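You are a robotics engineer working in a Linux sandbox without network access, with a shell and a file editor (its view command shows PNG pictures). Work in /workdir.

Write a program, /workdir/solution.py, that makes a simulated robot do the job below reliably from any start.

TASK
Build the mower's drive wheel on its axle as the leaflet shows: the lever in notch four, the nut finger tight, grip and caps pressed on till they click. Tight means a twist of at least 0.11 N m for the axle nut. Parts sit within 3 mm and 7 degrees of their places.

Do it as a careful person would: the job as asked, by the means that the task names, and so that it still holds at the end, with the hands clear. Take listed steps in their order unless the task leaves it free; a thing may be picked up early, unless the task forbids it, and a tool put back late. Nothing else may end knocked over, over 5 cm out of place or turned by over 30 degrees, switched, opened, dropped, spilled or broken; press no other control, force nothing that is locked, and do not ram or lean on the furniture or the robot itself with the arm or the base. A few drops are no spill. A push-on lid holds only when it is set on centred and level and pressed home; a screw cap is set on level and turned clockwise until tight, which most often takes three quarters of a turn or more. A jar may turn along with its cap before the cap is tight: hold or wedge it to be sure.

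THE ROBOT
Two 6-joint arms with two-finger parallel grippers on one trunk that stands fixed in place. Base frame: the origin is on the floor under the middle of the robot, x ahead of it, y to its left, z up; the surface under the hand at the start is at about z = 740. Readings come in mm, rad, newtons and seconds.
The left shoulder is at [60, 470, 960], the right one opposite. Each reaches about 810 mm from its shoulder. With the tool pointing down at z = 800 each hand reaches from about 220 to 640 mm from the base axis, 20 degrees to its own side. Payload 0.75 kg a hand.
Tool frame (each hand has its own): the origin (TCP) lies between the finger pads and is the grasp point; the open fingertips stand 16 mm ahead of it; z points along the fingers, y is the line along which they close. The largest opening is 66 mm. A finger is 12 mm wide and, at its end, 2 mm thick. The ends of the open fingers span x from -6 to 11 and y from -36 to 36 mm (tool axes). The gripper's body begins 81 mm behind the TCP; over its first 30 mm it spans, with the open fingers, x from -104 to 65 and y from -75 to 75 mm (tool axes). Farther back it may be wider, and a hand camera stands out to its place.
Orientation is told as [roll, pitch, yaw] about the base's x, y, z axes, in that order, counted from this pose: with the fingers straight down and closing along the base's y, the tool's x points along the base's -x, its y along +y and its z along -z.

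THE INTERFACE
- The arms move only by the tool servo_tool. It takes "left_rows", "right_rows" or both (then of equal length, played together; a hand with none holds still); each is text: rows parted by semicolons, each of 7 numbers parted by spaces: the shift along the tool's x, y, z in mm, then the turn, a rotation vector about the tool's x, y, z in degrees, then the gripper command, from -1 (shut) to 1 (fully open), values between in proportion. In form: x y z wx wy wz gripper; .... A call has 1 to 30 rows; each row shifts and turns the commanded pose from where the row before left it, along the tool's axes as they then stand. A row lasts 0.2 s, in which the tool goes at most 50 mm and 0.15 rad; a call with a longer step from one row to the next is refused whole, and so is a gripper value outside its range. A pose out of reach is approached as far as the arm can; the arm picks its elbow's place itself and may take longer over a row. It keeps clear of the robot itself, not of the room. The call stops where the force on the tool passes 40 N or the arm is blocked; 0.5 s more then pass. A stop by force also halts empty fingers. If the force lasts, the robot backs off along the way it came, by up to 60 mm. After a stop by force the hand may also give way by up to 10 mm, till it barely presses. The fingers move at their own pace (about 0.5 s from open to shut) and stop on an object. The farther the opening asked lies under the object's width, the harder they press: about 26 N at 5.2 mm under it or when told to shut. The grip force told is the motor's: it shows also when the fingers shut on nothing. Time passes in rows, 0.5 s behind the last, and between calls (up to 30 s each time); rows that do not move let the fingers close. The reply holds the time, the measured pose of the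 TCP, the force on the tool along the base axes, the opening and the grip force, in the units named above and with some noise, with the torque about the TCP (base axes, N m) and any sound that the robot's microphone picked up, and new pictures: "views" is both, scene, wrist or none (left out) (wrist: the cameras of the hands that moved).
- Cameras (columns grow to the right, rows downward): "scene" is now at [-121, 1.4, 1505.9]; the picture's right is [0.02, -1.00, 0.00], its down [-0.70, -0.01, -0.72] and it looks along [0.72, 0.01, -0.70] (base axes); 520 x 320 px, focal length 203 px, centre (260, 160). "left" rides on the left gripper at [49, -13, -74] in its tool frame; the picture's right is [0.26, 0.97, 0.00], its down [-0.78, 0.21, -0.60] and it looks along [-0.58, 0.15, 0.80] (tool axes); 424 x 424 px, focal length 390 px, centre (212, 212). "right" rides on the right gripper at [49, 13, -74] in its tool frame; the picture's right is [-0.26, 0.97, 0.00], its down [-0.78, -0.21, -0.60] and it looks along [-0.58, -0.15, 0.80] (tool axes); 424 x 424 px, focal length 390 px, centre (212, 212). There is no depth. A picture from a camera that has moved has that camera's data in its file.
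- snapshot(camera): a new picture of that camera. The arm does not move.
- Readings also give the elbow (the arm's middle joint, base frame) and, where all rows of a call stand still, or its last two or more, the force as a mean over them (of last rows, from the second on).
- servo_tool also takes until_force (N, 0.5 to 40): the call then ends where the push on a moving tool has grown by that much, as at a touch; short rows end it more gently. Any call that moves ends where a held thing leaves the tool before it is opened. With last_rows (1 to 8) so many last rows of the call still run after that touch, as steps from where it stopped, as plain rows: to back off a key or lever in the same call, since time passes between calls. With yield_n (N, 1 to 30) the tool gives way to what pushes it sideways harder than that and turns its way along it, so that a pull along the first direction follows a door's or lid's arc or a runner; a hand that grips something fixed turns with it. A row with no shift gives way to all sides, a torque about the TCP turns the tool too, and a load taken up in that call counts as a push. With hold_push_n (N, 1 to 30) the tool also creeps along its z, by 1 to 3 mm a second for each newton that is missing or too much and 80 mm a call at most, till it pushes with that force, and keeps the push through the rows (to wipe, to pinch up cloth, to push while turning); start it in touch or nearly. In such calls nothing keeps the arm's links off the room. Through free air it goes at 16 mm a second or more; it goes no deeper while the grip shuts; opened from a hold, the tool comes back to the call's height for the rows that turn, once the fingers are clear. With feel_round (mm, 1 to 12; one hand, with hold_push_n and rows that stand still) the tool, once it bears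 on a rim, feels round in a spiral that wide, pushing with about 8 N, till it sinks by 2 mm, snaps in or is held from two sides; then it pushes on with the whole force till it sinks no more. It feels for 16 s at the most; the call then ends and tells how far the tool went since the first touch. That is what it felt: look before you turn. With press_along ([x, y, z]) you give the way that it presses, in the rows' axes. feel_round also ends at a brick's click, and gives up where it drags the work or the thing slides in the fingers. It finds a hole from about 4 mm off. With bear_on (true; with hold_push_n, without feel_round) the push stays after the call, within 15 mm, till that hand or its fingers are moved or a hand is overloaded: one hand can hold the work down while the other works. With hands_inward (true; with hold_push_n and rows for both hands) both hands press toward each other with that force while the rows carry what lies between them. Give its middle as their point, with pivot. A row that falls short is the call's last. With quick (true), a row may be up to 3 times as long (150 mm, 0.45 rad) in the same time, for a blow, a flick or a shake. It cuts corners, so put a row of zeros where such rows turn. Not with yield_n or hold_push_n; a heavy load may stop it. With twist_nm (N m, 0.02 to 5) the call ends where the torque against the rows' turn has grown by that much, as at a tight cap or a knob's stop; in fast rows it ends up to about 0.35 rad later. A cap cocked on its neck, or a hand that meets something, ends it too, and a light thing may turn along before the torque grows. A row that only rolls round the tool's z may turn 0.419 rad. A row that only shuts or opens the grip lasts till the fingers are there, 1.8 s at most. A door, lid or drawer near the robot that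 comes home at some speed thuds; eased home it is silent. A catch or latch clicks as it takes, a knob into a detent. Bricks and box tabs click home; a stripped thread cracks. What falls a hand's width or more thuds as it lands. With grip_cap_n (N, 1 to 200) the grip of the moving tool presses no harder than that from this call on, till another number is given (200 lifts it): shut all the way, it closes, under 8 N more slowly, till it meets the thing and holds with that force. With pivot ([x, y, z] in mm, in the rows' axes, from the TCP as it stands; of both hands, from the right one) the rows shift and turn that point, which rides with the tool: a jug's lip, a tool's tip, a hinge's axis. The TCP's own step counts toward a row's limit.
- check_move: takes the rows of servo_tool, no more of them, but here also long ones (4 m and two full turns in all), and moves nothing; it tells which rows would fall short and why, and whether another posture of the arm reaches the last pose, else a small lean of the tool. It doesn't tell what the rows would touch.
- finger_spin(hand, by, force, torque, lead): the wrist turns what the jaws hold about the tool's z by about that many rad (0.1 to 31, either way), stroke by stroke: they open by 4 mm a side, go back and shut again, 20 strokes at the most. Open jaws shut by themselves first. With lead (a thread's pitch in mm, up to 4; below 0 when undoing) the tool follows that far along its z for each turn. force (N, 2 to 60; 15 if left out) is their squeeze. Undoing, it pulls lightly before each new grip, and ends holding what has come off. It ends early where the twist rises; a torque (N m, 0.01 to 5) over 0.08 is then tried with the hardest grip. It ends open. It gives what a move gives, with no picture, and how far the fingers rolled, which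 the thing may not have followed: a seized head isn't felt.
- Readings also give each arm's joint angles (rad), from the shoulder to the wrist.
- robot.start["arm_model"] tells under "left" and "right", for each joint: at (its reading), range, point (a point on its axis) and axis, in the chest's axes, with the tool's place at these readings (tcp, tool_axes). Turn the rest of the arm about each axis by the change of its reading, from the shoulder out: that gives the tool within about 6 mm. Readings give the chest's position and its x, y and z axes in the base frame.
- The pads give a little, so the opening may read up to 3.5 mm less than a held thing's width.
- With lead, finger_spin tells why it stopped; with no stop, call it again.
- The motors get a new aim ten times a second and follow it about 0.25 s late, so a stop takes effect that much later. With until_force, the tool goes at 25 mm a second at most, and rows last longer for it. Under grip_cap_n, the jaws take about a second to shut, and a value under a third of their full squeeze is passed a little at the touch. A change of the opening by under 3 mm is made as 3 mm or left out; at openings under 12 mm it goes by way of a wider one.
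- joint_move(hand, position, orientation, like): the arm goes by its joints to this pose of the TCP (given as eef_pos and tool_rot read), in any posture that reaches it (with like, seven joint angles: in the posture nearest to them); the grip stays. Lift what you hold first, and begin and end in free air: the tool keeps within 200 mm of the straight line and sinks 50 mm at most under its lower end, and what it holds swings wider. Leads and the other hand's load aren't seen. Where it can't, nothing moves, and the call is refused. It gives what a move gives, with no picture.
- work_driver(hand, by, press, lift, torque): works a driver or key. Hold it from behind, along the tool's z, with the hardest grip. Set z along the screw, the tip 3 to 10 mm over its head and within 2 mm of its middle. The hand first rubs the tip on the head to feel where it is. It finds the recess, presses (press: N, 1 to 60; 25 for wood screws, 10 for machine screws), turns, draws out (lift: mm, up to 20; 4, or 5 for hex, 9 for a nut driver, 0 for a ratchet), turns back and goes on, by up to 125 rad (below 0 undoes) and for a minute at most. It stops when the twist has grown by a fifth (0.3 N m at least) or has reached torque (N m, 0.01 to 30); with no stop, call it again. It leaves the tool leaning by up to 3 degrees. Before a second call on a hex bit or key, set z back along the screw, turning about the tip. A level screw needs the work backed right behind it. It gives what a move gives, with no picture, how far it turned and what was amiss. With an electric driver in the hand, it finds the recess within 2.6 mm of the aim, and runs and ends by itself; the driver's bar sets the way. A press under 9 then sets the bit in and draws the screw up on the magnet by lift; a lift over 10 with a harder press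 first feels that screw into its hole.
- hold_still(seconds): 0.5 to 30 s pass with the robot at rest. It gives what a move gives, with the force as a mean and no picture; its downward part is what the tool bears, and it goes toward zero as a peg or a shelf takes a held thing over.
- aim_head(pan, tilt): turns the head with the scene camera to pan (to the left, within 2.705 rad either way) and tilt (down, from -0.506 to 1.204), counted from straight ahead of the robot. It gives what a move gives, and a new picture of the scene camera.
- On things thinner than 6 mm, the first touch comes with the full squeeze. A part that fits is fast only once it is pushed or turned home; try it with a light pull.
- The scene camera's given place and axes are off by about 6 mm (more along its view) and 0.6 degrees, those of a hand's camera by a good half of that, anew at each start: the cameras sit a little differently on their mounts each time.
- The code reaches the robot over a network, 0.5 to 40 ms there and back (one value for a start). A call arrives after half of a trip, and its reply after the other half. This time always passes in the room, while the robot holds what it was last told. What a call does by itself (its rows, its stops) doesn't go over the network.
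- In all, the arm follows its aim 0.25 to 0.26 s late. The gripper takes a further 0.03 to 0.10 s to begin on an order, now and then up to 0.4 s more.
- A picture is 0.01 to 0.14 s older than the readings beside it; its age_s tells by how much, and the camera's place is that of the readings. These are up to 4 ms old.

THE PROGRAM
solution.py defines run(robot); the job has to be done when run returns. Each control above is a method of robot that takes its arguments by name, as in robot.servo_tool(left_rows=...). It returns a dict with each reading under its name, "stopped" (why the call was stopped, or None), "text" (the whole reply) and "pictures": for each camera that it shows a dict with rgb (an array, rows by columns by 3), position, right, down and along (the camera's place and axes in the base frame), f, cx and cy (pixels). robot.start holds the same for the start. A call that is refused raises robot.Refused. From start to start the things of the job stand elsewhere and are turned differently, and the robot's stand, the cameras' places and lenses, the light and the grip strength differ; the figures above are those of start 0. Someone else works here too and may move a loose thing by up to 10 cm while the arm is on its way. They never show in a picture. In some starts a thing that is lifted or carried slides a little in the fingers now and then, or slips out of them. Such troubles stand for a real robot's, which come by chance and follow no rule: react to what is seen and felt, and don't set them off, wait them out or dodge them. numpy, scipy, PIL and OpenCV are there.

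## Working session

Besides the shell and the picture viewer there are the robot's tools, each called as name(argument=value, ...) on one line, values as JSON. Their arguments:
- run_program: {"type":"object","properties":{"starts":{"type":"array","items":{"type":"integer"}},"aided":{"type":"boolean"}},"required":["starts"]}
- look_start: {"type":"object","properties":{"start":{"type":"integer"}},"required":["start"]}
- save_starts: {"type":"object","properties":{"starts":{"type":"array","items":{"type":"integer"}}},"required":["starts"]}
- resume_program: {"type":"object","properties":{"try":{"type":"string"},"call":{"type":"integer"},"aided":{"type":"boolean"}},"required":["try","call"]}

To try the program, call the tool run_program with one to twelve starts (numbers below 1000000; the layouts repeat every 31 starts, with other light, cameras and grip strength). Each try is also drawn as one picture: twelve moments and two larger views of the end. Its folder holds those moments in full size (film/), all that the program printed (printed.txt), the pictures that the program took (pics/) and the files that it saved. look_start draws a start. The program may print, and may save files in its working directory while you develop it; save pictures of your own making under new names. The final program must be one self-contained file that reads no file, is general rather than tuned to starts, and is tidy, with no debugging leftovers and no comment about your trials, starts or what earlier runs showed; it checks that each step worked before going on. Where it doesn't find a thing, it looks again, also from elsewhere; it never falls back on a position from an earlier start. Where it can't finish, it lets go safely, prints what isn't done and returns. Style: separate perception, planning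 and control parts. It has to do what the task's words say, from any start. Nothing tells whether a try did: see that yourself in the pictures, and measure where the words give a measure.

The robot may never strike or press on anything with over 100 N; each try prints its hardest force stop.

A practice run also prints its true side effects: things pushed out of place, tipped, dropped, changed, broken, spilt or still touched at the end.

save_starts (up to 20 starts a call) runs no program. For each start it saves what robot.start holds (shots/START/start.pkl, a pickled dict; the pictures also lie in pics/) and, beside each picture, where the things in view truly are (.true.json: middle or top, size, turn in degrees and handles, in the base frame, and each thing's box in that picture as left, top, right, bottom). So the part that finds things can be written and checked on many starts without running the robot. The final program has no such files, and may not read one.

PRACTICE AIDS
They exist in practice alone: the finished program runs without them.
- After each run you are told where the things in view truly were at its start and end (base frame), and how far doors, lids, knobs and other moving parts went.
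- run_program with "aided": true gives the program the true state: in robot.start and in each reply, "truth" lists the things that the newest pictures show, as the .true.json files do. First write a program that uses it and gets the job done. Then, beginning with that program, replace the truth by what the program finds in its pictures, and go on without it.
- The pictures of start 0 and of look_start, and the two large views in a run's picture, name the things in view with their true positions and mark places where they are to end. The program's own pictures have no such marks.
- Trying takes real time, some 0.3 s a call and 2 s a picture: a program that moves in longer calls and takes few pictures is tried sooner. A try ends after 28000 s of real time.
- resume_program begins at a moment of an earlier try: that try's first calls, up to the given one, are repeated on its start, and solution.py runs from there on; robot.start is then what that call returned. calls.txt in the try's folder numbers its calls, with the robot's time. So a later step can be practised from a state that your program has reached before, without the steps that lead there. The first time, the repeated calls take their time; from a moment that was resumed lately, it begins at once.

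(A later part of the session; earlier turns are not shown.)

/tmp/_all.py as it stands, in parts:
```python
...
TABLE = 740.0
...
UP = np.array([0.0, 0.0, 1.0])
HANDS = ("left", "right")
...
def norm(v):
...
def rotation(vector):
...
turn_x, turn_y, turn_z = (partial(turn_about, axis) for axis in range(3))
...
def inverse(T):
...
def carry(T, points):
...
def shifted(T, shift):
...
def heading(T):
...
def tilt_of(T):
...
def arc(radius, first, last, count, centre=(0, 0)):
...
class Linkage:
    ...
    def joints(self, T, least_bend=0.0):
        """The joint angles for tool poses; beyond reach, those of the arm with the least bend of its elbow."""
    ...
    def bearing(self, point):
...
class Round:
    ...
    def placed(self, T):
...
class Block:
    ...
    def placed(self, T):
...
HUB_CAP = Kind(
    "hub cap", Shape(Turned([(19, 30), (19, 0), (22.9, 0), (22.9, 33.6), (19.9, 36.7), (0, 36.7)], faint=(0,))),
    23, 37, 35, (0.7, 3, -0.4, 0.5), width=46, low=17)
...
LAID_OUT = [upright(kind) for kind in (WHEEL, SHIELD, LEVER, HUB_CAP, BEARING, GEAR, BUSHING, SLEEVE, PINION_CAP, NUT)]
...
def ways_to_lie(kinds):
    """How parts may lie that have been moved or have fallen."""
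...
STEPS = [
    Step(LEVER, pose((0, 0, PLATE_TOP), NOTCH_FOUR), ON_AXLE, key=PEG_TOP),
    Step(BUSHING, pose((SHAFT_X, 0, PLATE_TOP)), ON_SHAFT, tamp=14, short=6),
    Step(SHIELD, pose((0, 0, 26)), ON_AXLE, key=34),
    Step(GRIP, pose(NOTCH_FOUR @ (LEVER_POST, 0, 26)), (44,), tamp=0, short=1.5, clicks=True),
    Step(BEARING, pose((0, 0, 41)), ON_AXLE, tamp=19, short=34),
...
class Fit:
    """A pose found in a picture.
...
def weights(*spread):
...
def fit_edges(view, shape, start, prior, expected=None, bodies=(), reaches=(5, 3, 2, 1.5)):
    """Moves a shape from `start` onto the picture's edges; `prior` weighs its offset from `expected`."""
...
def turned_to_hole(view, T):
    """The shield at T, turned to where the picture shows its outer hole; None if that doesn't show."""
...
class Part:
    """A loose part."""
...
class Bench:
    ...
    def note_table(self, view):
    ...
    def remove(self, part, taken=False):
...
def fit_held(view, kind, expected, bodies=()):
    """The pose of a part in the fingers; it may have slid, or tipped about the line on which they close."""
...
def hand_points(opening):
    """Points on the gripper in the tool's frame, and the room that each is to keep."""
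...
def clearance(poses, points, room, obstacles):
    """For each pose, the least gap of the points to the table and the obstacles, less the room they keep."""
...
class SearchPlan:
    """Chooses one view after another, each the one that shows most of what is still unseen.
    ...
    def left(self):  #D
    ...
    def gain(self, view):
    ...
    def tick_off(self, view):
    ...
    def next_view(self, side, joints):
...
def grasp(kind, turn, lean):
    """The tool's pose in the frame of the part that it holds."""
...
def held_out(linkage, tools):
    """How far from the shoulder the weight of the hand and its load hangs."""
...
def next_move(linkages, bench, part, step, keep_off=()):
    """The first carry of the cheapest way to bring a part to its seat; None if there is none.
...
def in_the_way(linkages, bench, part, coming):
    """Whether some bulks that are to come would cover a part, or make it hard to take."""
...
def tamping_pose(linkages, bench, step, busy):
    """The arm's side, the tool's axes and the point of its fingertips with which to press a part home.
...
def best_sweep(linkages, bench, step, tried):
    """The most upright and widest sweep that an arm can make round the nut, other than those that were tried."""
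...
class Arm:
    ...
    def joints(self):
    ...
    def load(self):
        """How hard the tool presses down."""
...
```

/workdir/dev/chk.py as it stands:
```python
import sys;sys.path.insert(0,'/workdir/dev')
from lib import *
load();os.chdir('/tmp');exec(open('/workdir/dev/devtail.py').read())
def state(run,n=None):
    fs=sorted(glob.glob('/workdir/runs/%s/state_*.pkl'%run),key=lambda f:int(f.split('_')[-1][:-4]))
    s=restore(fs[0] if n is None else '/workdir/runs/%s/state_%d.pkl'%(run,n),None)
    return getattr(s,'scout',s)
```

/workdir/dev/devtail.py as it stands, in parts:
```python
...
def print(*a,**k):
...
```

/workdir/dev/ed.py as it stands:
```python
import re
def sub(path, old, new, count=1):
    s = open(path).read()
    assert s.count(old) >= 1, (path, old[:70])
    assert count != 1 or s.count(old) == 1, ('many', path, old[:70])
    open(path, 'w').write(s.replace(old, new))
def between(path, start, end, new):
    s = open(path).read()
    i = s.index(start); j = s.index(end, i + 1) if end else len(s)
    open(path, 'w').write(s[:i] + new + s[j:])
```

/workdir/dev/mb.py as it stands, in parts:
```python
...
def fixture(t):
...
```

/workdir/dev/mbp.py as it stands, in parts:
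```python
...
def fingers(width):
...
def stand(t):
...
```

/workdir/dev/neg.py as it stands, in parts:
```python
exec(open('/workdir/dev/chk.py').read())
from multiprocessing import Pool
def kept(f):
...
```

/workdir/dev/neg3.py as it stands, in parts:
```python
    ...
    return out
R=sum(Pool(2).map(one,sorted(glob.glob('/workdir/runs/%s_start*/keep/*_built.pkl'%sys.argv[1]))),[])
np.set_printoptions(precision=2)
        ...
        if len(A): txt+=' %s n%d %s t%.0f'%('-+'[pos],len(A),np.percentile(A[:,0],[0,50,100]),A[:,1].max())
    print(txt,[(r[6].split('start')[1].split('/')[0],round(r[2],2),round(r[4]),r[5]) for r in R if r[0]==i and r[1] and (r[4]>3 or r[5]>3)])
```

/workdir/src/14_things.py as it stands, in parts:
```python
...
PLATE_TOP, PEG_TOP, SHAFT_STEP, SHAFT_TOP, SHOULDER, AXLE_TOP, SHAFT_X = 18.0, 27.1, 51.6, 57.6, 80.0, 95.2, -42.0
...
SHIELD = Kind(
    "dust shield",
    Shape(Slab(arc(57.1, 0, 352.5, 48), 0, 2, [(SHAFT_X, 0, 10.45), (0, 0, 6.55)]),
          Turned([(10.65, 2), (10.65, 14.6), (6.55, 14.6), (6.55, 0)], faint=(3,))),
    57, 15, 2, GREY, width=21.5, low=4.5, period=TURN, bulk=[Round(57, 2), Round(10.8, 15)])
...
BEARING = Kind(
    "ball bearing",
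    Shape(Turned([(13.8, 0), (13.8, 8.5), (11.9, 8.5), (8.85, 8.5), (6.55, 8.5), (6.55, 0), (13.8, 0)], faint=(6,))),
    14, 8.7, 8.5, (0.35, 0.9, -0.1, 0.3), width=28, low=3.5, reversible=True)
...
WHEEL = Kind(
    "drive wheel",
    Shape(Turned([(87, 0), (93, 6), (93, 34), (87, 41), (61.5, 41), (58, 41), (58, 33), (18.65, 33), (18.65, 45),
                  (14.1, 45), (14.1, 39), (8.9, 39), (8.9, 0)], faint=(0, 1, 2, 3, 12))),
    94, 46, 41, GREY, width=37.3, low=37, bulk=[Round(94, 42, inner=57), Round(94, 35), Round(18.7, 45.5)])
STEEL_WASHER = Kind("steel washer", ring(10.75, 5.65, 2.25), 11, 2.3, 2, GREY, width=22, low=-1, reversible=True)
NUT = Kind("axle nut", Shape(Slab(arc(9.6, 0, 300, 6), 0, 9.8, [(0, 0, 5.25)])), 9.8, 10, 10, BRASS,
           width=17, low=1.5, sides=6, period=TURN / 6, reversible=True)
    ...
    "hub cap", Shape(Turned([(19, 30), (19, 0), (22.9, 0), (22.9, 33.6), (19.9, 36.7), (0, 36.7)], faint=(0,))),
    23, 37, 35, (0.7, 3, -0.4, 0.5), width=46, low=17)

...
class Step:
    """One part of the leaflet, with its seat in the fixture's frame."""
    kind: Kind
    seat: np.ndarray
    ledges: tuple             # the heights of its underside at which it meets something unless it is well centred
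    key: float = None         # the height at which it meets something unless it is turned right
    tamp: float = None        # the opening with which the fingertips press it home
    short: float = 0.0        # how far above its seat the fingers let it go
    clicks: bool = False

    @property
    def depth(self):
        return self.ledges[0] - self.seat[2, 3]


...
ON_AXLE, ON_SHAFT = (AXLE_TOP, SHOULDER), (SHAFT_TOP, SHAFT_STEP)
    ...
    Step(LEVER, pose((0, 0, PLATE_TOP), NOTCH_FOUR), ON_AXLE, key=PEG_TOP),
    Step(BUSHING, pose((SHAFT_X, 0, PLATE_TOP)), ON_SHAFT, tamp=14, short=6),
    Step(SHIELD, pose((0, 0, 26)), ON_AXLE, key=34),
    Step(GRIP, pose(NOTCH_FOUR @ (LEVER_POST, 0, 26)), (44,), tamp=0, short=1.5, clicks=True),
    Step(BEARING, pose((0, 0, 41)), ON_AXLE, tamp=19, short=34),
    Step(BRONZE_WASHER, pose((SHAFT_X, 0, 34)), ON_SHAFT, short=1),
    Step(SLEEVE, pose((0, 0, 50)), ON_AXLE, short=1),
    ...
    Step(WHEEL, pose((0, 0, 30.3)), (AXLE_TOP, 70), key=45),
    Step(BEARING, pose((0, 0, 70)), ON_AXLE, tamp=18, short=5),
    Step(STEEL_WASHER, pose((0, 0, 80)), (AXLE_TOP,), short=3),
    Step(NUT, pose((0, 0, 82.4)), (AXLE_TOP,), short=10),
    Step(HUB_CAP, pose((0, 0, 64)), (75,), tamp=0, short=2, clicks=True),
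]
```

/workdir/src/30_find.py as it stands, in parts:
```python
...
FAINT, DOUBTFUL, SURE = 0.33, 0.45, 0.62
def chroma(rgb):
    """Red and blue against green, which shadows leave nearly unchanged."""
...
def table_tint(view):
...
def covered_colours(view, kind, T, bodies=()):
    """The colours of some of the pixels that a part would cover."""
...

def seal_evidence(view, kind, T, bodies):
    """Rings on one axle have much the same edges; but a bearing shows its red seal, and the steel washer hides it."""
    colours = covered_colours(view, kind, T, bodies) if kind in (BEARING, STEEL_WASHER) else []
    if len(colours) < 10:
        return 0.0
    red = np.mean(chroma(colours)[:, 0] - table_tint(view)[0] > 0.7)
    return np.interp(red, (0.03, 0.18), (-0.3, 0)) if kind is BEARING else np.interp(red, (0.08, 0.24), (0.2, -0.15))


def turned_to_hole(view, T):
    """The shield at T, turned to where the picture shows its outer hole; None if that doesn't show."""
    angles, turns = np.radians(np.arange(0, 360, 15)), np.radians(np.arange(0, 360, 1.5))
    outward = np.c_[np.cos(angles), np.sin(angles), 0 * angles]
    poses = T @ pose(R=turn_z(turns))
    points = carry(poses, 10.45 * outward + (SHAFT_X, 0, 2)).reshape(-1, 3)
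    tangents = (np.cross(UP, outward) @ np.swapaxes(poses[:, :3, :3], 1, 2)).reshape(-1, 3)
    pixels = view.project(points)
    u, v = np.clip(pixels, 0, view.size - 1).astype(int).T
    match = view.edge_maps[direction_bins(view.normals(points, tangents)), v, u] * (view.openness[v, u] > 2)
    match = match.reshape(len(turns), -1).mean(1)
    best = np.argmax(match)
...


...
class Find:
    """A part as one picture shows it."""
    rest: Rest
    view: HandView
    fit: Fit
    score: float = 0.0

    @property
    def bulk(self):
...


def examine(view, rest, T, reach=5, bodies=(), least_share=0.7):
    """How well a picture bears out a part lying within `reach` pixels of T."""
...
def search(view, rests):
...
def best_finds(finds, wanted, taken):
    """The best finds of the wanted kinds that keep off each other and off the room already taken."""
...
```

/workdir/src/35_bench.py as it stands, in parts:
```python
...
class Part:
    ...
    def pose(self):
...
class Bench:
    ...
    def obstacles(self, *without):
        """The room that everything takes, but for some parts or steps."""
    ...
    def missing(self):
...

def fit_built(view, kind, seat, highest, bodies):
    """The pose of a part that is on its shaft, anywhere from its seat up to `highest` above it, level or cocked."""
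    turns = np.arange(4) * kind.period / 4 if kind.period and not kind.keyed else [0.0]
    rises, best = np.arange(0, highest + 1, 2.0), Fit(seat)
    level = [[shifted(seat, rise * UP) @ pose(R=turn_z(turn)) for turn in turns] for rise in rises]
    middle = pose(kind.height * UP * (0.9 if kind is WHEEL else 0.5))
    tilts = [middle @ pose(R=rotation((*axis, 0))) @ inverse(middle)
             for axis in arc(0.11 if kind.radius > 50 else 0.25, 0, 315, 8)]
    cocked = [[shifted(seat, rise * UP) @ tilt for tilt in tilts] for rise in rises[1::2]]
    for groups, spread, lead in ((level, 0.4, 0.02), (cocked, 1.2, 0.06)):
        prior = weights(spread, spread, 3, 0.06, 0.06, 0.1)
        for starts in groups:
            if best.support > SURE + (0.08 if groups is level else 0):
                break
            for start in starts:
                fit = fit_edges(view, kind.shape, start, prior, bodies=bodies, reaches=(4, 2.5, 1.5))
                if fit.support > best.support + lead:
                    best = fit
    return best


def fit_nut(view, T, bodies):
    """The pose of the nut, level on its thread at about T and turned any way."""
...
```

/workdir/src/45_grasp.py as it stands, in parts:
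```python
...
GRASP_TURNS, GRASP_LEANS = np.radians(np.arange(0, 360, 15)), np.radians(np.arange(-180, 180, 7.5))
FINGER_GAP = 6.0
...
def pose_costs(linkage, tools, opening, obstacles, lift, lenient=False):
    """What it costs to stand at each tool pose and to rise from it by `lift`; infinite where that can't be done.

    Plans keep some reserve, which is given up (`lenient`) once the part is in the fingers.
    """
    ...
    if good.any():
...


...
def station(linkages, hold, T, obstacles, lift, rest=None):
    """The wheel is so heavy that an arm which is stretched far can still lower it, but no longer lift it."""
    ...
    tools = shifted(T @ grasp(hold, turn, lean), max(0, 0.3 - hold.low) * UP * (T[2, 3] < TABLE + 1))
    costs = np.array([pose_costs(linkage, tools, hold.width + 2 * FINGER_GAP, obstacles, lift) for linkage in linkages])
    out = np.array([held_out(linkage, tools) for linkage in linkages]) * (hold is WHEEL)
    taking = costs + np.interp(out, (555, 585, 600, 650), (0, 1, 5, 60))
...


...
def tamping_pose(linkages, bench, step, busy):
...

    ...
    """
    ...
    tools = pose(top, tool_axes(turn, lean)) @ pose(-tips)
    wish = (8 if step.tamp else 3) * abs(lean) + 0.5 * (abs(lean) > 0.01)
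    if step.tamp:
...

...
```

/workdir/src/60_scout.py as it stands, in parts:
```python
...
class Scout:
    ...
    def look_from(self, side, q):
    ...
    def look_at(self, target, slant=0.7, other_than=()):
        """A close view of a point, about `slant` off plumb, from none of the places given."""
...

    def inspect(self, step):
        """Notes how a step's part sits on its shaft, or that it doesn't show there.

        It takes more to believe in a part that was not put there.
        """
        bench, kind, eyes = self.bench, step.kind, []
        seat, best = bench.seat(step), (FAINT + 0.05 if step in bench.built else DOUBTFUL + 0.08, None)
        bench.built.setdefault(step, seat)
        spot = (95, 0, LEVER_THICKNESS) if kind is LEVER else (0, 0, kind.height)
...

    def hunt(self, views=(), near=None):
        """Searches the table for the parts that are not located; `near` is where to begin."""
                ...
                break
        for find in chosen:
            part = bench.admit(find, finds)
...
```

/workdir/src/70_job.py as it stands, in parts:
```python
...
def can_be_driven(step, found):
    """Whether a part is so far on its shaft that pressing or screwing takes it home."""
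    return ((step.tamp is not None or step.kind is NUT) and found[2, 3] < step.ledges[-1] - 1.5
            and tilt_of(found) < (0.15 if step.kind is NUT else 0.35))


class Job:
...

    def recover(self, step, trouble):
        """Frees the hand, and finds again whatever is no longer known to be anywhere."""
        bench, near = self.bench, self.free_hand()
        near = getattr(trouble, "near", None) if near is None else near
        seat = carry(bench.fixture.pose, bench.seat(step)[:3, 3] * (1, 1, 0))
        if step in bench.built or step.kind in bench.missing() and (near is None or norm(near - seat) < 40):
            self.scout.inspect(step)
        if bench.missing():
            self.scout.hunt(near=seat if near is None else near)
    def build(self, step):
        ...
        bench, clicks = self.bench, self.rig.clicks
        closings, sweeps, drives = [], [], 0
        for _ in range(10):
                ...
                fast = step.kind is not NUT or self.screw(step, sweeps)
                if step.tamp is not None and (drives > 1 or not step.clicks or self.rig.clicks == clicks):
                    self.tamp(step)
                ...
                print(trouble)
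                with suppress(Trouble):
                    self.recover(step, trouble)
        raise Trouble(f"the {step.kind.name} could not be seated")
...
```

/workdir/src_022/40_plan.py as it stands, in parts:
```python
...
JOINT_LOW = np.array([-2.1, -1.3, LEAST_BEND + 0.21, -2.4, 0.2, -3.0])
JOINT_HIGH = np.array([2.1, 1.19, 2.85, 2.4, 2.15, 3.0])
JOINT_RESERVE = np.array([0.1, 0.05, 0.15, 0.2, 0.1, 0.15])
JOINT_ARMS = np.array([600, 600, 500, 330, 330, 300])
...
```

View /workdir/v/b.png

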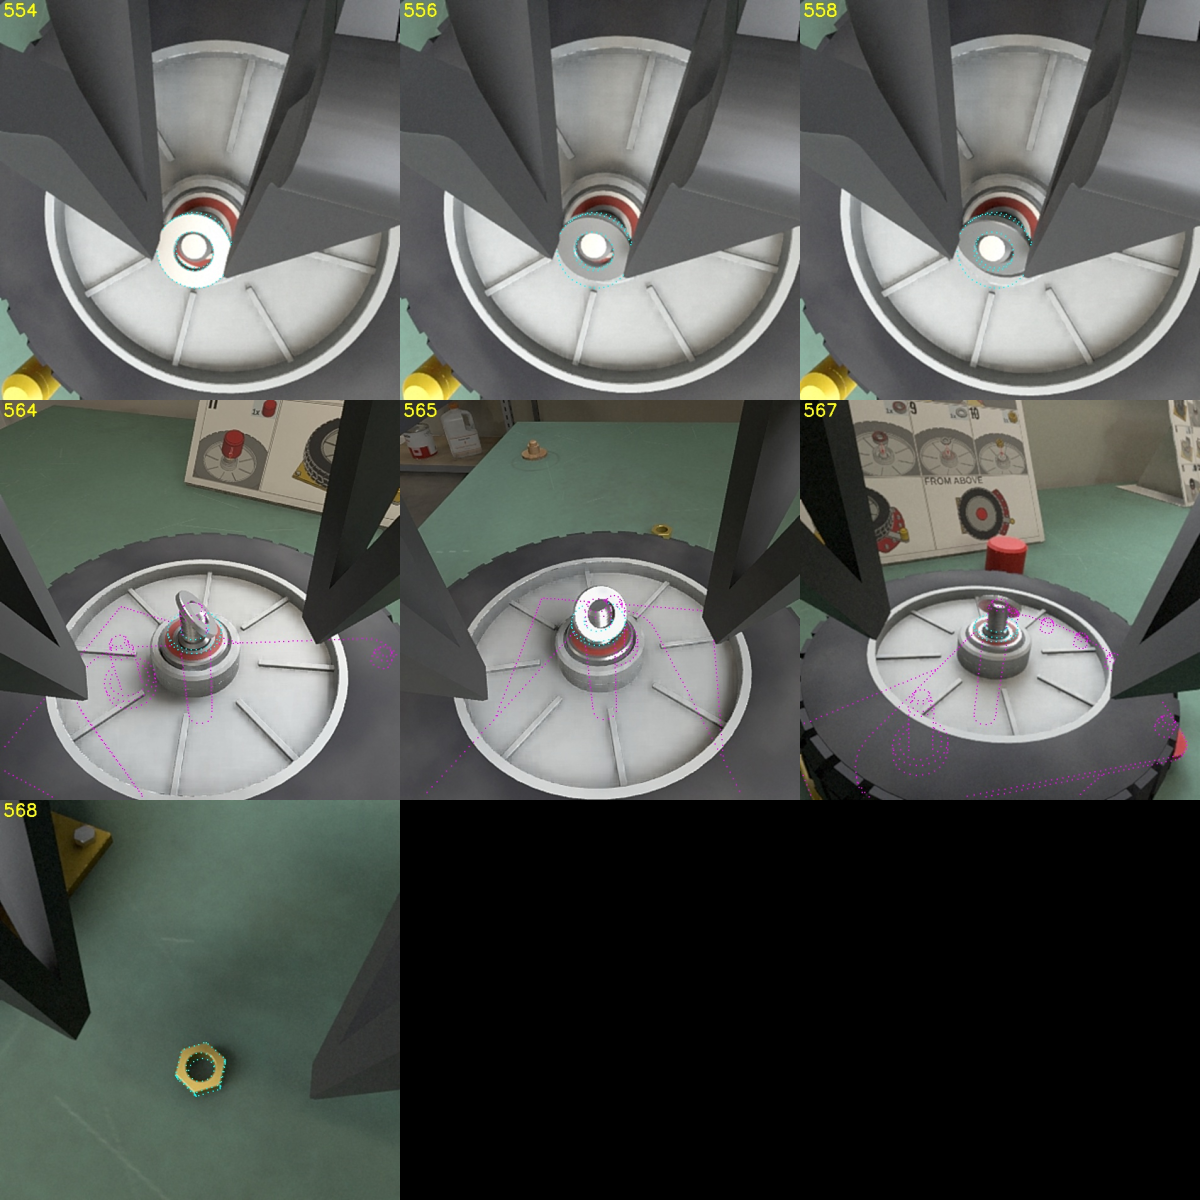

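```bash
cd /workdir && cat > /tmp/e.py <<'EOF'
exec(open('/workdir/dev/ed.py').read())
J = 'src/70_job.py'
T = 'src/14_things.py'
sub(T, '''    clicks: bool = False
''', '''    tight: bool = False       # it goes home only under pressure
    clicks: bool = False
''')
sub(T, "tamp=14, short=6)", "tamp=14, short=6, tight=True)")
sub(T, "tamp=0, short=1.5, clicks=True", "tamp=0, short=1.5, tight=True, clicks=True", 2)
sub(T, "tamp=19, short=34)", "tamp=19, short=34, tight=True)")
sub(T, "(SHAFT_X, 0, 34)), ON_SHAFT, short=1)", "(SHAFT_X, 0, 34)), ON_SHAFT, tamp=16, short=1)")
sub(T, "tamp=18, short=5)", "tamp=18, short=5, tight=True)")
sub(T, "(AXLE_TOP,), short=3)", "(AXLE_TOP,), tamp=14, short=12.5)")
sub(T, "tamp=0, short=2, clicks=True", "tamp=0, short=2, tight=True, clicks=True")
sub(T, "the opening with which the fingertips press it home", "the opening with which the fingertips can press it home")
between('src/30_find.py', 'def seal_evidence(', 'def turned_to_hole', '''def seal_evidence(view, kind, T, bodies):
    """Rings on one axle have much the same edges; but a bearing shows its red seal, and the steel washer hides it."""
    telling = kind is BEARING or kind is STEEL_WASHER and T[2, 3] < TABLE + SHOULDER + 2.5
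    colours = covered_colours(view, kind, T, bodies) if telling else []
    if len(colours) < 10:
        return 0.0
    red = np.mean(chroma(colours)[:, 0] - table_tint(view)[0] > 0.7)
    return np.interp(red, (0.03, 0.18), (-0.3, 0)) if kind is BEARING else np.interp(red, (0.08, 0.2), (0.1, -0.2))


''')
between('src/35_bench.py', 'def fit_built(', 'def fit_nut', '''def fit_built(view, kind, seat, highest, bodies):
    """The pose of a part that is on its shaft, anywhere from its seat up to `highest` above it, level or cocked."""
    turns = np.arange(4) * kind.period / 4 if kind.period and not kind.keyed else [0.0]
    rises, best = np.arange(0, highest + 1, 2.0), Fit(seat)
    level = [[shifted(seat, rise * UP) @ pose(R=turn_z(turn)) for turn in turns] for rise in rises]
    middle = pose(kind.height * UP * (0.9 if kind is WHEEL else 0.5))
    angles = [0.11] if kind.radius > 50 else [0.25] + [0.8] * (kind.height < 4)
    tilts = [middle @ pose(R=rotation((*axis, 0))) @ inverse(middle) for angle in angles for axis in arc(angle, 0, 315, 8)]
    cocked = [[shifted(seat, rise * UP) @ tilt for tilt in tilts] for rise in rises[1::2]]
    for groups, spread, handicap in ((level, 0.4, 0), (cocked, 1.2, 0.07)):
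        prior = weights(spread, spread, 3, 0.06, 0.06, 0.1)
        for starts in groups:
            if best.support > SURE + 0.08 - handicap:
                break
            for start in starts:
                fit = fit_edges(view, kind.shape, start, prior, bodies=bodies, reaches=(4, 2.5, 1.5))
                if fit.support - handicap > best.support + 0.02:
                    best = replace(fit, support=fit.support - handicap)
    return best


''')
sub('src/60_scout.py', '''    def inspect(self, step):
        """Notes how a step's part sits on its shaft, or that it doesn't show there.

        It takes more to believe in a part that was not put there.
        """
        bench, kind, eyes = self.bench, step.kind, []
        seat, best = bench.seat(step), (FAINT + 0.05 if step in bench.built else DOUBTFUL + 0.08, None)
''', '''    def inspect(self, step, least):
        """Notes how a step's part sits on its shaft, or that no picture bears it out there by more than `least`."""
        bench, kind, eyes = self.bench, step.kind, []
        seat, best = bench.seat(step), (least, None)
''')
sub(J, '''    return ((step.tamp is not None or step.kind is NUT) and found[2, 3] < step.ledges[-1] - 1.5
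            and tilt_of(found) < (0.15 if step.kind is NUT else 0.35))
''', '''    if step.tight or step.kind is NUT:
        return found[2, 3] < step.ledges[-1] - 1.5 and tilt_of(found) < (0.35 if step.tight else 0.15)
    return step.tamp is not None
''')
sub(J, '''    def recover(self, step, trouble):
        """Frees the hand, and finds again whatever is no longer known to be anywhere."""''', '''    def recover(self, step, troubles):
        """Frees the hand, and finds again whatever is no longer known to be anywhere.

        The more has gone wrong, the more it takes to believe that the part is on its shaft.
        """''')
sub(J, 'getattr(trouble, "near", None)', 'getattr(troubles[-1], "near", None)')
sub(J, '''            self.scout.inspect(step)
        if bench.missing():''', '''            self.scout.inspect(step, min(SURE, DOUBTFUL + 0.05 * len(troubles)))
        if bench.missing():''')
sub(J, "closings, sweeps, drives = [], [], 0", "closings, sweeps, troubles, drives = [], [], [], 0")
sub(J, "(drives > 1 or not step.clicks or self.rig.clicks == clicks):", "(drives > 1 or step.tight and not (step.clicks and self.rig.clicks > clicks)):")
sub(J, '''                self.scout.inspect(step)
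                if step not''', '''                self.scout.inspect(step, FAINT + 0.05)
                if step not''')
sub(J, '''                with suppress(Trouble):
                    self.recover(step, trouble)''', '''                troubles.append(trouble)
                with suppress(Trouble):
                    self.recover(step, troubles)''')
sub('src/45_grasp.py', "wish = (8 if step.tamp else 3)", "wish = (8 if step.tamp and step.tight else 3)")
EOF
python3 /tmp/e.py && ./mk.sh devtail opt && python3 dev/names.py
sed -i "s/^R=sum(Pool(2).map(one,sorted(glob.glob('\/workdir\/runs\/%s_start\*\/keep\/\*_built.pkl'%sys.argv\[1\]))),\[\])/only=[int(a) for a in sys.argv[2:]] or range(14)\nR=sum(Pool(2).map(one,[f for f in sorted(glob.glob('\/workdir\/runs\/%s_start*\/keep\/*_built.pkl'%sys.argv[1])) if pickle.load(open(f,'rb'))['step'] in only]),[])/; s/round(r\[2\],2),round/round(float(r[2]),2),round/" dev/neg3.py
OMP_NUM_THREADS=1 timeout 570 python3 dev/neg3.py 022 4 5 9 10 11 | grep "n[0-9]"
```

```text
unused globals ['_ty']
unused methods []
ball bearing   + n18 [0.52 0.74 0.8 ] t2 [('0', 0.72, 6, 5), ('17', 0.7, 3, 4), ('5', 0.59, 12, 13), ('5', 0.65, 14, 13), ('5', 0.52, 6, 13)]
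bronze washer  + n10 [0.58 0.82 0.9 ] t1 - n9 [0.35 0.4  0.58] t2 []
spacer sleeve  - n10 [0.31 0.32 0.52] t2 []
drive wheel    + n13 [0.36 0.77 0.83] t5 [('10', 0.38, 7, 8), ('10', 0.41, 8, 8), ('10', 0.68, 8, 8), ('10', 0.36, 7, 8), ('10', 0.38, 8, 8), ('10', 0.77, 8, 8)]
ball bearing   + n7 [0.61 0.7  0.77] t1 - n7 [0.09 0.12 0.23] t1 [('17', 0.61, 1, 4), ('5', 0.69, 8, 11)]
steel washer   + n8 [0.28 0.77 0.95] t1 - n6 [0.2  0.24 0.26] t1 [('10', 0.28, 1, 52), ('10', 0.8, 48, 52), ('10', 0.62, 51, 52), ('17', 0.95, 1, 4)]
axle nut       - n6 [0.23 0.3  0.43] t1 []
```

```bash
cd /workdir && cat > dev/t4.py <<'EOF'
exec(open('/workdir/dev/chk.py').read())
from multiprocessing import Pool
def put(b,p,m): b.remove(p,True);q=Part(m.rest,m.target@inverse(m.rest.frame));b.parts.append(q);return q
def one(d):
    run=d.split('/')[-1];sc=state(run);b=sc.bench;lk=[a.linkage for a in sc.rig.arms.values()];out=[];t0=time.time()
    for p in b.parts: p.failed_grasps=[]
    def clear(step,*stops):
        coming=[k.placed(T) for T in (b.fixture.pose@b.seat(step),*stops) for k in step.kind.bulk];txt=''
        for p in list(b.parts):
            if p.kind is not step.kind and in_the_way(lk,b,p,coming):
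                m=next_move(lk,b,p,next(l for l in STEPS if l.kind is p.kind and l not in b.built),coming);txt+='[%s %s]'%(p.kind.name,m and round(m.cost))
                if m: put(b,p,m)
        return txt
    for i,step in enumerate(STEPS):
        txt=clear(step);parts=[p for p in b.parts if p.kind is step.kind]
        for k in range(4):
            plans=[(p,next_move(lk,b,p,step)) for p in parts];plans=[x for x in plans if x[1]]
            if not plans: txt+='NONE';p=parts[0];break
            p,m=min(plans,key=lambda x:x[1].cost)
            txt+='%s%d'%(m.side[0],abs(np.degrees(math.asin(m.grasp[2,0]))))+('' if k else '(%.0f)'%m.cost if m.cost>2 else '')
            if step.kind is WHEEL: txt+='{%.0f}'%held_out(lk[HANDS.index(m.side)],p.pose@m.frame@m.grasp)
            if m.rest is None: break
            if step.kind is WHEEL: txt+=clear(step,m.target)
            p=put(b,p,m);parts=[p];txt+='>'
        b.remove(p,True);b.built[step]=b.seat(step)
        if step.tight:
            c=tamping_pose(lk,b,step,m.side);txt+='/'+('NONE' if c is None else '%s%d'%(c[0][0],abs(np.degrees(math.asin(c[1][2,0])))))
        if step.kind is NUT:
            s=best_sweep(lk,b,step,[]);txt+='/'+('NONE' if s is None else '%s%d:%d'%(s.side[0],np.degrees(s.lean),np.degrees(s.first-s.last)))
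        out.append(txt)
    print(run[4:],' '.join(out),'%.0fs'%(time.time()-t0),flush=True)
Pool(2).map(one,[d for a in sys.argv[1:] for d in sorted(glob.glob('/workdir/runs/'+a))],1)
EOF
OMP_NUM_THREADS=1 timeout 570 python3 dev/t4.py '017_start*' 022_start3
```

```text
start0 [hub cap 4]r0 r15/l0 r7 r59(4)/r0 l15/l0 r15 l15 r15 r15/l0 l15{520} l15/l0 l15 l15/r0:185 r7/r0 11s
start1 r7 l7/l0 r7 r82(8)>r44/r0 l15/r0 r15 l15 r15 r15/l0 l15{496} l29/r0 l15 l15/r0:185 r7/r0 12s
start10 r0 r15/r2 r7 r60(9)>r44/r0 r7/r0 r15 l45(4) r15 r15/r4 l7(7){522}[ball bearing 5]>r22{581} r7/r0 l44(4) l45(4)/r0:185 r22/r0 13s
start17 r15(7)>r37 r7(5)>l22/l15 r37(3) l52(4)/r0 l22/l24 r7(5)>l22 l22 r7(5)>l22 r7(5)>l22/l15 l29(3){555} l22/l24 l22 l22/l29:65 NONE/l24 27s
start2 l22(6)>r0 l22/r4 r7 r82(8)>r44/r0 r7/r0 r15 l29 r15 r15/r4 l37(3){502} r22/r0 l22 l29/r0:185 r22/r0 21s
start20 r7 r7/r0 r0 r52(3)/r0 r7/r0 r7 l7(4)>r7 r7 r22/r0 l22(9){581}[ball bearing 4][axle nut 4]>r7{556} r7/r0 l7(4)>r7 r7/r0:185 r7/r0 17s
start4 r7 r7/r0 r7 r59(5)/r0 r22/r0 r7 l37(2) r7 r7/r0 l22(7){565}[hub cap 4]>r15{563} l37(2)/r0 l37(2) l37(2)/r0:185 r7/r0 12s
start6 r7 r15/r0 r7 r59(4)/r0 r22/r0 r15 r7 r7 r7/r0 [hub cap 4]l37(4){525} l29/r0 l29 r7/r0:185 r7/r0 12s
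start5 r15(5)>r0 r15/r2 r7 r82(7)>r44/r0 l22/r0 r7 r22 r7 r15/r0 l37(3){548} l37/r0 l22 l22/r0:185 r22/r0 23s
start7 r7(5)>r15 r29/l15 r22 r52(3)/r0 l22/r15 r29 l22 r29 r29/l15 l29(2){555} l22/r15 l22 l22/r20:65 r22/r15 14s
start9 r7 r22/r0 r7 r44(3)/r0 r22/r0 r7 r7 r22 r7/r0 l37(5){511} l29/r0 l29 r7/r0:185 l29/r0 9s
start8 r15(5)>r0 r7/r0 r7 r67(9)>r44/r0 r7/r0 r7 l22 r7 r7/r0 l29(3){545} l22/r0 l22 r7/r0:185 r7/r0 22s
start3 r0 r7/r0 r7 r44(3)/r0 r7/r0 r7 r7 r7 r7/r0 l22(7){564}>r7{547} r22/r0 l52(6) r29/r0:185 r7/r0 10s
```

```bash
cd /workdir && python3 - <<'EOF'
exec(open('/workdir/dev/ed.py').read())
sub('src/35_bench.py', '''                fit = fit_edges(view, kind.shape, start, prior, bodies=bodies, reaches=(4, 2.5, 1.5))
                if fit.support - handicap''', '''                fit = fit_edges(view, kind.shape, start, prior, bodies=bodies,
                                reaches=(9, 6, 3, 1.5) if kind.radius > 50 and handicap else (4, 2.5, 1.5))
                if fit.support - handicap''')
EOF
OMP_NUM_THREADS=1 timeout 570 python3 dev/neg3.py 022 9 | grep "n[0-9]"
cat > /tmp/h.py <<'EOF'
exec(open('/workdir/dev/chk.py').read())
sc=state('017_start17');b=sc.bench;lk=[a.linkage for a in sc.rig.arms.values()]
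p=next(p for p in b.parts if p.kind is HUB_CAP);print(p.middle,[norm((p.middle-l.shoulder)[:2]) for l in lk],b.fixture.pose[:3,3])
l=lk[1] if p.middle[1]<0 else lk[0]
for lean in np.radians(np.arange(30,80,7.5)):
    t=pose(p.pose[:3,3],turn_z(l.bearing(p.middle)))@grasp(HUB_CAP,0.,lean)
    pts,room=hand_points(58)
    print(np.degrees(lean),l.joints(t),l.joints(shifted(t,40*UP))[1:3],clearance(t[None],pts,room,b.obstacles()),clearance(t[None],pts,room,b.obstacles(p)))
EOF
python3 /tmp/h.py; grep -h "hub cap" runs/0*/printed.txt 2>/dev/null | head -3; ls shots | tr '\n' ' '
```

```text
drive wheel    + n13 [0.66 0.77 0.83] t2 [('10', 0.74, 8, 8), ('10', 0.72, 8, 8), ('10', 0.66, 8, 8), ('10', 0.73, 8, 8), ('10', 0.73, 8, 8), ('10', 0.77, 8, 8)]
ball bearing   - n7 [0.09 0.12 0.23] t1 []
[667.2 -47.6 775. ] [797.862304282829, 739.640087661159] [551.5  32.4 740. ]
29.999999999999996 [ 0.6  1.4  0.2  0.   1.  -0. ] [1.3 0.2] [6.] [9.2]
37.5 [ 0.6  1.4  0.2  0.   0.9 -0. ] [1.4 0.2] [6.] [8.2]
45.0 [ 0.6  1.2  0.6  0.   0.5 -0. ] [1.2 0.6] [-0.6] [-0.6]
52.50000000000001 [ 0.6  1.2  0.8  0.   0.2 -0. ] [1.1 0.9] [-4.8] [-4.8]
59.99999999999999 [ 0.6  1.2  0.9  3.1  0.  -3.1] [1.1 1. ] [-11.6] [-11.6]
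67.5 [ 0.6  1.2  1.   3.1  0.2 -3.1] [1.1 1.1] [-15.] [-15.]
75.0 [ 0.6  1.2  1.   3.1  0.4 -3.1] [1.1 1.1] [-24.4] [-24.4]
0 1 10 11 12 13 14 15 16 17 18 19 2 20 3 4 5 6 7 8 9 
```

```bash
cd /workdir && cat > /tmp/h.py <<'EOF'
import json,glob,numpy as np,pickle
rows=[]
for s in range(21):
    T={}
    for f in glob.glob('shots/%d/**/*.true.json'%s,recursive=True):
        d=json.load(open(f));d=d if isinstance(d,list) else d.get('things',d)
        for t in d: T[(t['name'],round(t['centre'][0]/5),round(t['centre'][1]/5))]=t
    for t in T.values():
        c=np.array(t['centre']);dist=min(np.hypot(c[0]-60,c[1]-y) for y in (470,-470))
        if abs(c[1])<600 and c[0]<760 and dist>650 and c[2]<800: rows.append((round(dist),s,t['name'],c[:2].round().tolist()))
for r in sorted(rows,reverse=True)[:22]: print(r)
st=pickle.load(open('shots/0/start.pkl','rb'));print(st['arm_model']['right']['range'])
EOF
python3 /tmp/h.py
```

```text
(741, 17, 'hub cap', [666.0, -44.0])
(708, 19, 'ball bearing', [611.0, -25.0])
(692, 5, 'ball bearing', [592.0, 28.0])
(682, 2, 'height lever', [593.0, 45.0])
(670, 14, 'hub cap', [573.0, 39.0])
(667, 10, 'lever grip', [727.0, -460.0])
(660, 17, 'height lever', [670.0, -217.0])
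(660, 1, 'ball bearing', [548.0, 26.0])
(658, 18, 'axle nut', [546.0, 26.0])
[[-3.05433, 3.05433], [-1.81514, 1.22173], [0.0, 0.0], [0.03491, 3.10669], [-3.05433, 3.05433], [-1.8326, 2.19911], [-3.05433, 3.05433]]
```

```bash
cd /workdir && python3 - <<'EOF'
exec(open('/workdir/dev/ed.py').read())
sub('src/45_grasp.py', '''    costs = np.array([pose_costs(linkage, tools, hold.width + 2 * FINGER_GAP, obstacles, lift) for linkage in linkages])
''', '''    costs = np.min([[pose_costs(linkage, tools, hold.width + 2 * FINGER_GAP, obstacles, lift, lenient) + 9 * lenient
                     for linkage in linkages] for lenient in ([False] if rest else [False, True])], axis=0)
''')
sub('src/45_grasp.py', "Plans keep some reserve, which is given up (`lenient`) once the part is in the fingers.", "Plans keep some reserve, which is given up (`lenient`) as a last resort, or once the part is in the fingers.")
EOF
cat > /tmp/h.py <<'EOF'
exec(open('/workdir/dev/chk.py').read())
sc=state('017_start17');b=sc.bench;lk=[a.linkage for a in sc.rig.arms.values()]
p=next(p for p in b.parts if p.kind is HUB_CAP);print([a.gauge.trim*1000 for a in sc.rig.arms.values()])
for low in (17,22,26):
  k=replace(HUB_CAP,low=low)
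  for extra in ([],[x.placed(b.fixture.pose@STEPS[9].seat) for x in WHEEL.bulk]):
    s=station(lk,k,p.pose,b.obstacles()+extra,40);i=np.unravel_index(np.argmin(s.taking),s.taking.shape)
    print(low,len(extra),s.taking.min(),np.isfinite(s.taking).sum(),np.degrees([GRASP_TURNS[i[1]]+heading(p.pose),GRASP_LEANS[i[2]]]),(lk[i[0]].joints(p.pose@grasp(k,GRASP_TURNS[i[1]],GRASP_LEANS[i[2]]))*100))
EOF
python3 /tmp/h.py
```

```text
[array([-10.9,   2.5,  -5.1,  12.2, -12.9,   8.9]), array([-13.4,  -4.7,   9.9,  22.4,  -4.3,  10. ])]
17 0 inf 0 [  -0.5 -180. ] [ -70.8  185.7   19.6 -314.1  205.3 -244.2]
17 3 inf 0 [  -0.5 -180. ] [ -70.8  185.7   19.6 -314.1  205.3 -244.2]
22 0 12.534813986039655 1 [44.5 52.5] [ 55.9 118.5  79.2  59.5  31.  -70.6]
22 3 inf 0 [  -0.5 -180. ] [ -70.8  186.2   19.6 -314.1  205.8 -244.2]
26 0 12.521635444571103 1 [44.5 52.5] [ 55.9 117.6  79.7  58.7  31.4 -69.7]
26 3 inf 0 [  -0.5 -180. ] [ -70.8  186.6   19.6 -314.1  206.2 -244.2]
```

```bash
cd /workdir && sed -i 's/width=46, low=17/width=46, low=23/' src/14_things.py && sed -i 's/np.array(\[2.1, 1.19, 2.85/np.array([2.1, 1.205, 2.85/; s/JOINT_RESERVE = np.array(\[0.1, 0.05,/JOINT_RESERVE = np.array([0.1, 0.065,/' src/40_plan.py && OMP_NUM_THREADS=1 python3 dev/t4.py 017_start17 017_start1
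cat > /tmp/h.py <<'EOF'
exec(open('/workdir/dev/neg.py').read().split("def tint_of")[0])
_out=[]
def note(*a): _out.append(a[1:])
for f in sorted(glob.glob('/workdir/runs/022_start*/keep/*_held.pkl')):
    d,v=kept(f)
    if d['kind']=='dust shield':
        fit=fit_held(v,SHIELD,d['expected']);turned_to_hole(v,fit.pose);print(f.split('start')[1][:2],[round(float(x),2) for x in _out[-1]],end=' | ')
EOF
python3 /tmp/h.py; grep -n "def " dev/ds.py dev/det.py; cat dev/det.py
```

```text
start1 r7 l7/l0 r7 r82(8)>r44/r0 l15/r0 r15 l15 r15 r15/l0 l15{496} l29/r0 l15 l15/r0:185 r7/r0 21s
start17 r15(7)>r37 r7(5)>l22/l15 r37(3) l52(4)/r0 l22/l24 r7(5)>l22 l22 r7(5)>l22 r7(5)>l22/l15 [hub cap 20]l29(3){555} l22/l24 l22 l22/l29:65 l22/l24 35s
0/ [0.11, 0.1, 0.0] | 0/ [0.09, 0.08, 75.0] | 0/ [0.1, 0.09, 56.0] | 1/ [0.25, 0.08, 0.0] | 1/ [0.21, 0.08, 0.0] | 1/ [0.21, 0.07, 0.0] | 1/ [0.18, 0.18, -180.0] | 10 [0.21, 0.07, 0.0] | 10 [0.22, 0.08, 0.0] | 17 [0.59, 0.1, 0.0] | 17 [0.67, 0.12, 0.0] | 20 [0.12, 0.06, 0.0] | 20 [0.12, 0.06, 0.0] | 3/ [0.51, 0.06, 0.0] | 3/ [0.76, 0.09, 0.0] | 5/ [0.15, 0.07, 0.0] | 5/ [0.15, 0.08, 0.0] | 6/ [0.25, 0.11, 0.0] | 6/ [0.24, 0.1, 0.0] | 7/ [0.22, 0.05, 0.0] | 7/ [0.33, 0.08, 0.0] | 7/ [0.32, 0.08, 0.0] | 9/ [0.14, 0.08, -137.0] | 9/ [0.1, 0.07, -135.0] | 9/ [0.11, 0.06, 27.0] | 9/ [0.09, 0.06, 27.0] | 9/ [0.73, 0.08, -135.0] | 9/ [0.78, 0.09, -137.0] | 9/ [0.12, 0.12, 59.0] | 9/ [0.12, 0.09, 57.0] | 9/ [0.08, 0.07, 59.0] | 9/ [0.12, 0.08, -140.0] | 9/ [0.41, 0.16, -146.0] | 9/ [0.74, 0.08, -147.0] | 9/ [0.25, 0.09, -147.0] | 9/ [0.24, 0.07, -146.0] | 9/ [0.62, 0.08, -150.0] | 9/ [0.84, 0.07, -147.0] | 9/ [0.12, 0.1, 59.0] | 9/ [0.11, 0.08, 59.0] | 9/ [0.13, 0.08, -143.0] | 9/ [0.11, 0.09, -143.0] | dev/ds.py:3:def read_pose(reading, side):
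dev/ds.py:7:    def __init__(s,name,calib=True):
dev/ds.py:18:    def calib(s):
dev/ds.py:25:def rot(im): return im[::-1,::-1]
from ds import *
rows=[];t0=time.time();nv=0
for n in sys.argv[1:]:
    r=Run(n)
    for i,v in enumerate(r.V):
        if v.tag!='survey': continue
        nv+=1;tr=[t for w in r.V[max(0,i-40):i+1] for t in w.truth]
        got=[]
        for f in search(v,LAID_OUT):
            c=carry(f.fit.pose,(64.5,0,0) if f.rest.kind is LEVER else (0,0,0))
            near=[t['name'] for t in tr if norm(c[:2]-t['centre'][:2])<(18 if max(t['size'])<100 else 18)]
            tint=tint_of(v,f.rest.kind.shape,f.fit.pose@f.rest.frame)
            total=len(f.rest.shape.edges(f.fit.pose,v.eye,3*norm(v.eye-f.fit.pose[:3,3])/v.focal)[0])
            rows.append((f.rest.kind.name,f.rest.kind.name in near,f.score,*tint,f.fit.count,n,i,near[-1] if near else '-',c))
print((time.time()-t0)/nv)
for k in [x.kind.name for x in LAID_OUT]:
    print(k)
    print('   T',' '.join('%.2f(%.1f,%.1f)'%r[2:5] for r in sorted(rows,key=lambda r:r[2]) if r[0]==k and r[1])[:900])
    print('   F',' '.join('%.2f(%.1f,%.1f;%d;%s)'%(*r[2:6],r[8][-7:]) for r in sorted(rows,key=lambda r:-r[2]) if r[0]==k and not r[1] and r[2]>.4)[:330])
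```

```bash
cd /workdir && grep -h "  found" runs/022_start*/notes.txt | sed 's/\[.*//' | awk '{s=$NF; $1="";$2="";$NF=""; if (s<0.66) printf "%s %.2f |",$0,s}'; echo; for d in runs/022_start*; do awk '/CHECKPOINT/{exit} /hunt/{n++; l=$0} END{printf "%d:%s | ", n, l}' $d/notes.txt | sed 's/  */ /g'; done
python3 - <<'EOF'
exec(open('/workdir/dev/ed.py').read())
between('src/60_scout.py', '    def hunt(', '        for find in chosen:', '''    def look_closer(self, find, finds):
        """Takes a close view of a doubtful find, and strikes it off the finds if that view doesn't bear it out."""
        place = find.fit.pose
        alike = [other for other in finds if other.rest is find.rest and norm((other.fit.pose - place)[:3, 3]) < 10]
        view = self.look_at(carry(place, (0, 0, find.rest.level)), 0.3, [other.view.eye for other in alike])
        closer = examine(view, find.rest, place, 14, least_share=0.3)
        closer.checks = find.checks + 1
        note("  closer", find.rest.kind.name, round(find.score, 2), round(closer.score, 2))  #D
        for other in alike:
            other.checks = closer.checks
        return view, finds + [closer] if closer.score > FAINT + 0.05 else [other for other in finds if other not in alike]

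    def hunt(self, views=(), near=None):
        """Searches the table for the parts that are not located; `near` is where to begin."""
        bench = self.bench
        wanted = bench.missing()
        rests = [rest for rest in LAID_OUT if rest.kind in wanted] if near is None else ways_to_lie(wanted)
        taken = bench.obstacles()
        worth = np.ones(len(bench.cells)) if near is None else 1 / (1 + (np.linalg.norm(bench.cells - near, axis=1) / 70) ** 4)
        plan = SearchPlan([arm.gauge for arm in self.rig.arms.values()], bench.cells, worth, self.obstacles())
        finds, views, chosen = [], list(views), []
        for _ in range(60):
            doubtful = [find for find in chosen if find.score < SURE and find.checks < 2]
            if len(chosen) == len(wanted) and not doubtful:
                break
            if views:
                view = views.pop()
                view.place()
                if plan.gain(view) < 0.02 * worth.sum():
                    continue
            elif doubtful and (len(chosen) == len(wanted) or plan.round):
                view, finds = self.look_closer(doubtful[0], finds)
            else:
                choice = plan.next_view(self.busy, self.rig.arms[self.busy or "left"].joints)
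                if choice is None:
                    break
                view = self.look_from(*choice)
            plan.tick_off(view)
            bench.note_table(view)
            finds += search(view, rests)
            chosen = best_finds(finds, wanted, taken)
            note("  hunt", len(chosen), "of", len(wanted), "left", plan.left())  #D
''')
sub('src/30_find.py', '''    """A part as one picture shows it."""
    rest: Rest
    view: HandView
    fit: Fit
    score: float = 0.0
''', '''    """A part as one picture shows it; `checks` counts the closer looks that have been taken at it."""
    rest: Rest
    view: HandView
    fit: Fit
    score: float = 0.0
    checks: int = 0
''')
EOF
```

```text
  ball bearing  0.65 |  spacer sleeve  0.65 |  ball bearing  0.51 |  axle nut  0.64 |  pinion gear  0.63 |
15: 36 hunt 14 of 14 left (0, 64) | 10: 30 hunt 14 of 14 left (0, 325) | 15: 37 hunt 14 of 14 left (0, 42) | 10: 33 hunt 14 of 14 left (0, 164) | 19: 40 hunt 14 of 14 left (0, 15) | 13: 34 hunt 14 of 14 left (0, 90) | 12: 32 hunt 14 of 14 left (0, 153) | 22: 47 hunt 14 of 14 left (1, 740) | 14: 39 hunt 14 of 14 left (0, 67) | 17: 42 hunt 14 of 14 left (0, 1) | 
```

```bash
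cd /workdir && python3 - <<'EOF'
exec(open('/workdir/dev/ed.py').read())
S='src/60_scout.py'
sub('src/30_find.py', '''    """A part as one picture shows it; `checks` counts the closer looks that have been taken at it."""''', '''    """A part as one picture shows it."""''')
sub('src/30_find.py', '''    checks: int = 0
''', '''
    def is_like(self, other):
        return other.rest is self.rest and norm((other.fit.pose - self.fit.pose)[:3, 3]) < 10
''')
between(S, '    def look_closer(', '    def hunt(', '''    def look_closer(self, find, finds):
        """Takes a close view of a doubtful find; returns it, and the finds that still stand."""
        eyes = [other.view.eye for other in finds if find.is_like(other)]
        view = self.look_at(carry(find.fit.pose, (0, 0, find.rest.level)), 0.3, eyes)
        closer = examine(view, find.rest, find.fit.pose, 14, least_share=0.3)
        note("  closer", find.rest.kind.name, round(find.score, 2), round(closer.score, 2))  #D
        if closer.score > FAINT + 0.05:
            return view, finds + [closer]
        return view, [other for other in finds if not find.is_like(other)]

''')
sub(S, "finds, views, chosen = [], list(views), []", "finds, views, chosen, checked = [], list(views), [], []")
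sub(S, "find.score < SURE and find.checks < 2]", "find.score < SURE and sum(map(find.is_like, checked)) < 2]")
sub(S, '''                view, finds = self.look_closer(doubtful[0], finds)
''', '''                view, finds = self.look_closer(doubtful[0], finds)
                checked.append(doubtful[0])
''')
EOF
./mk.sh devtail opt && python3 dev/names.py; cat dev/opt.py
```

```text
unused globals ['_ty']
unused methods []
PEEK=True
```

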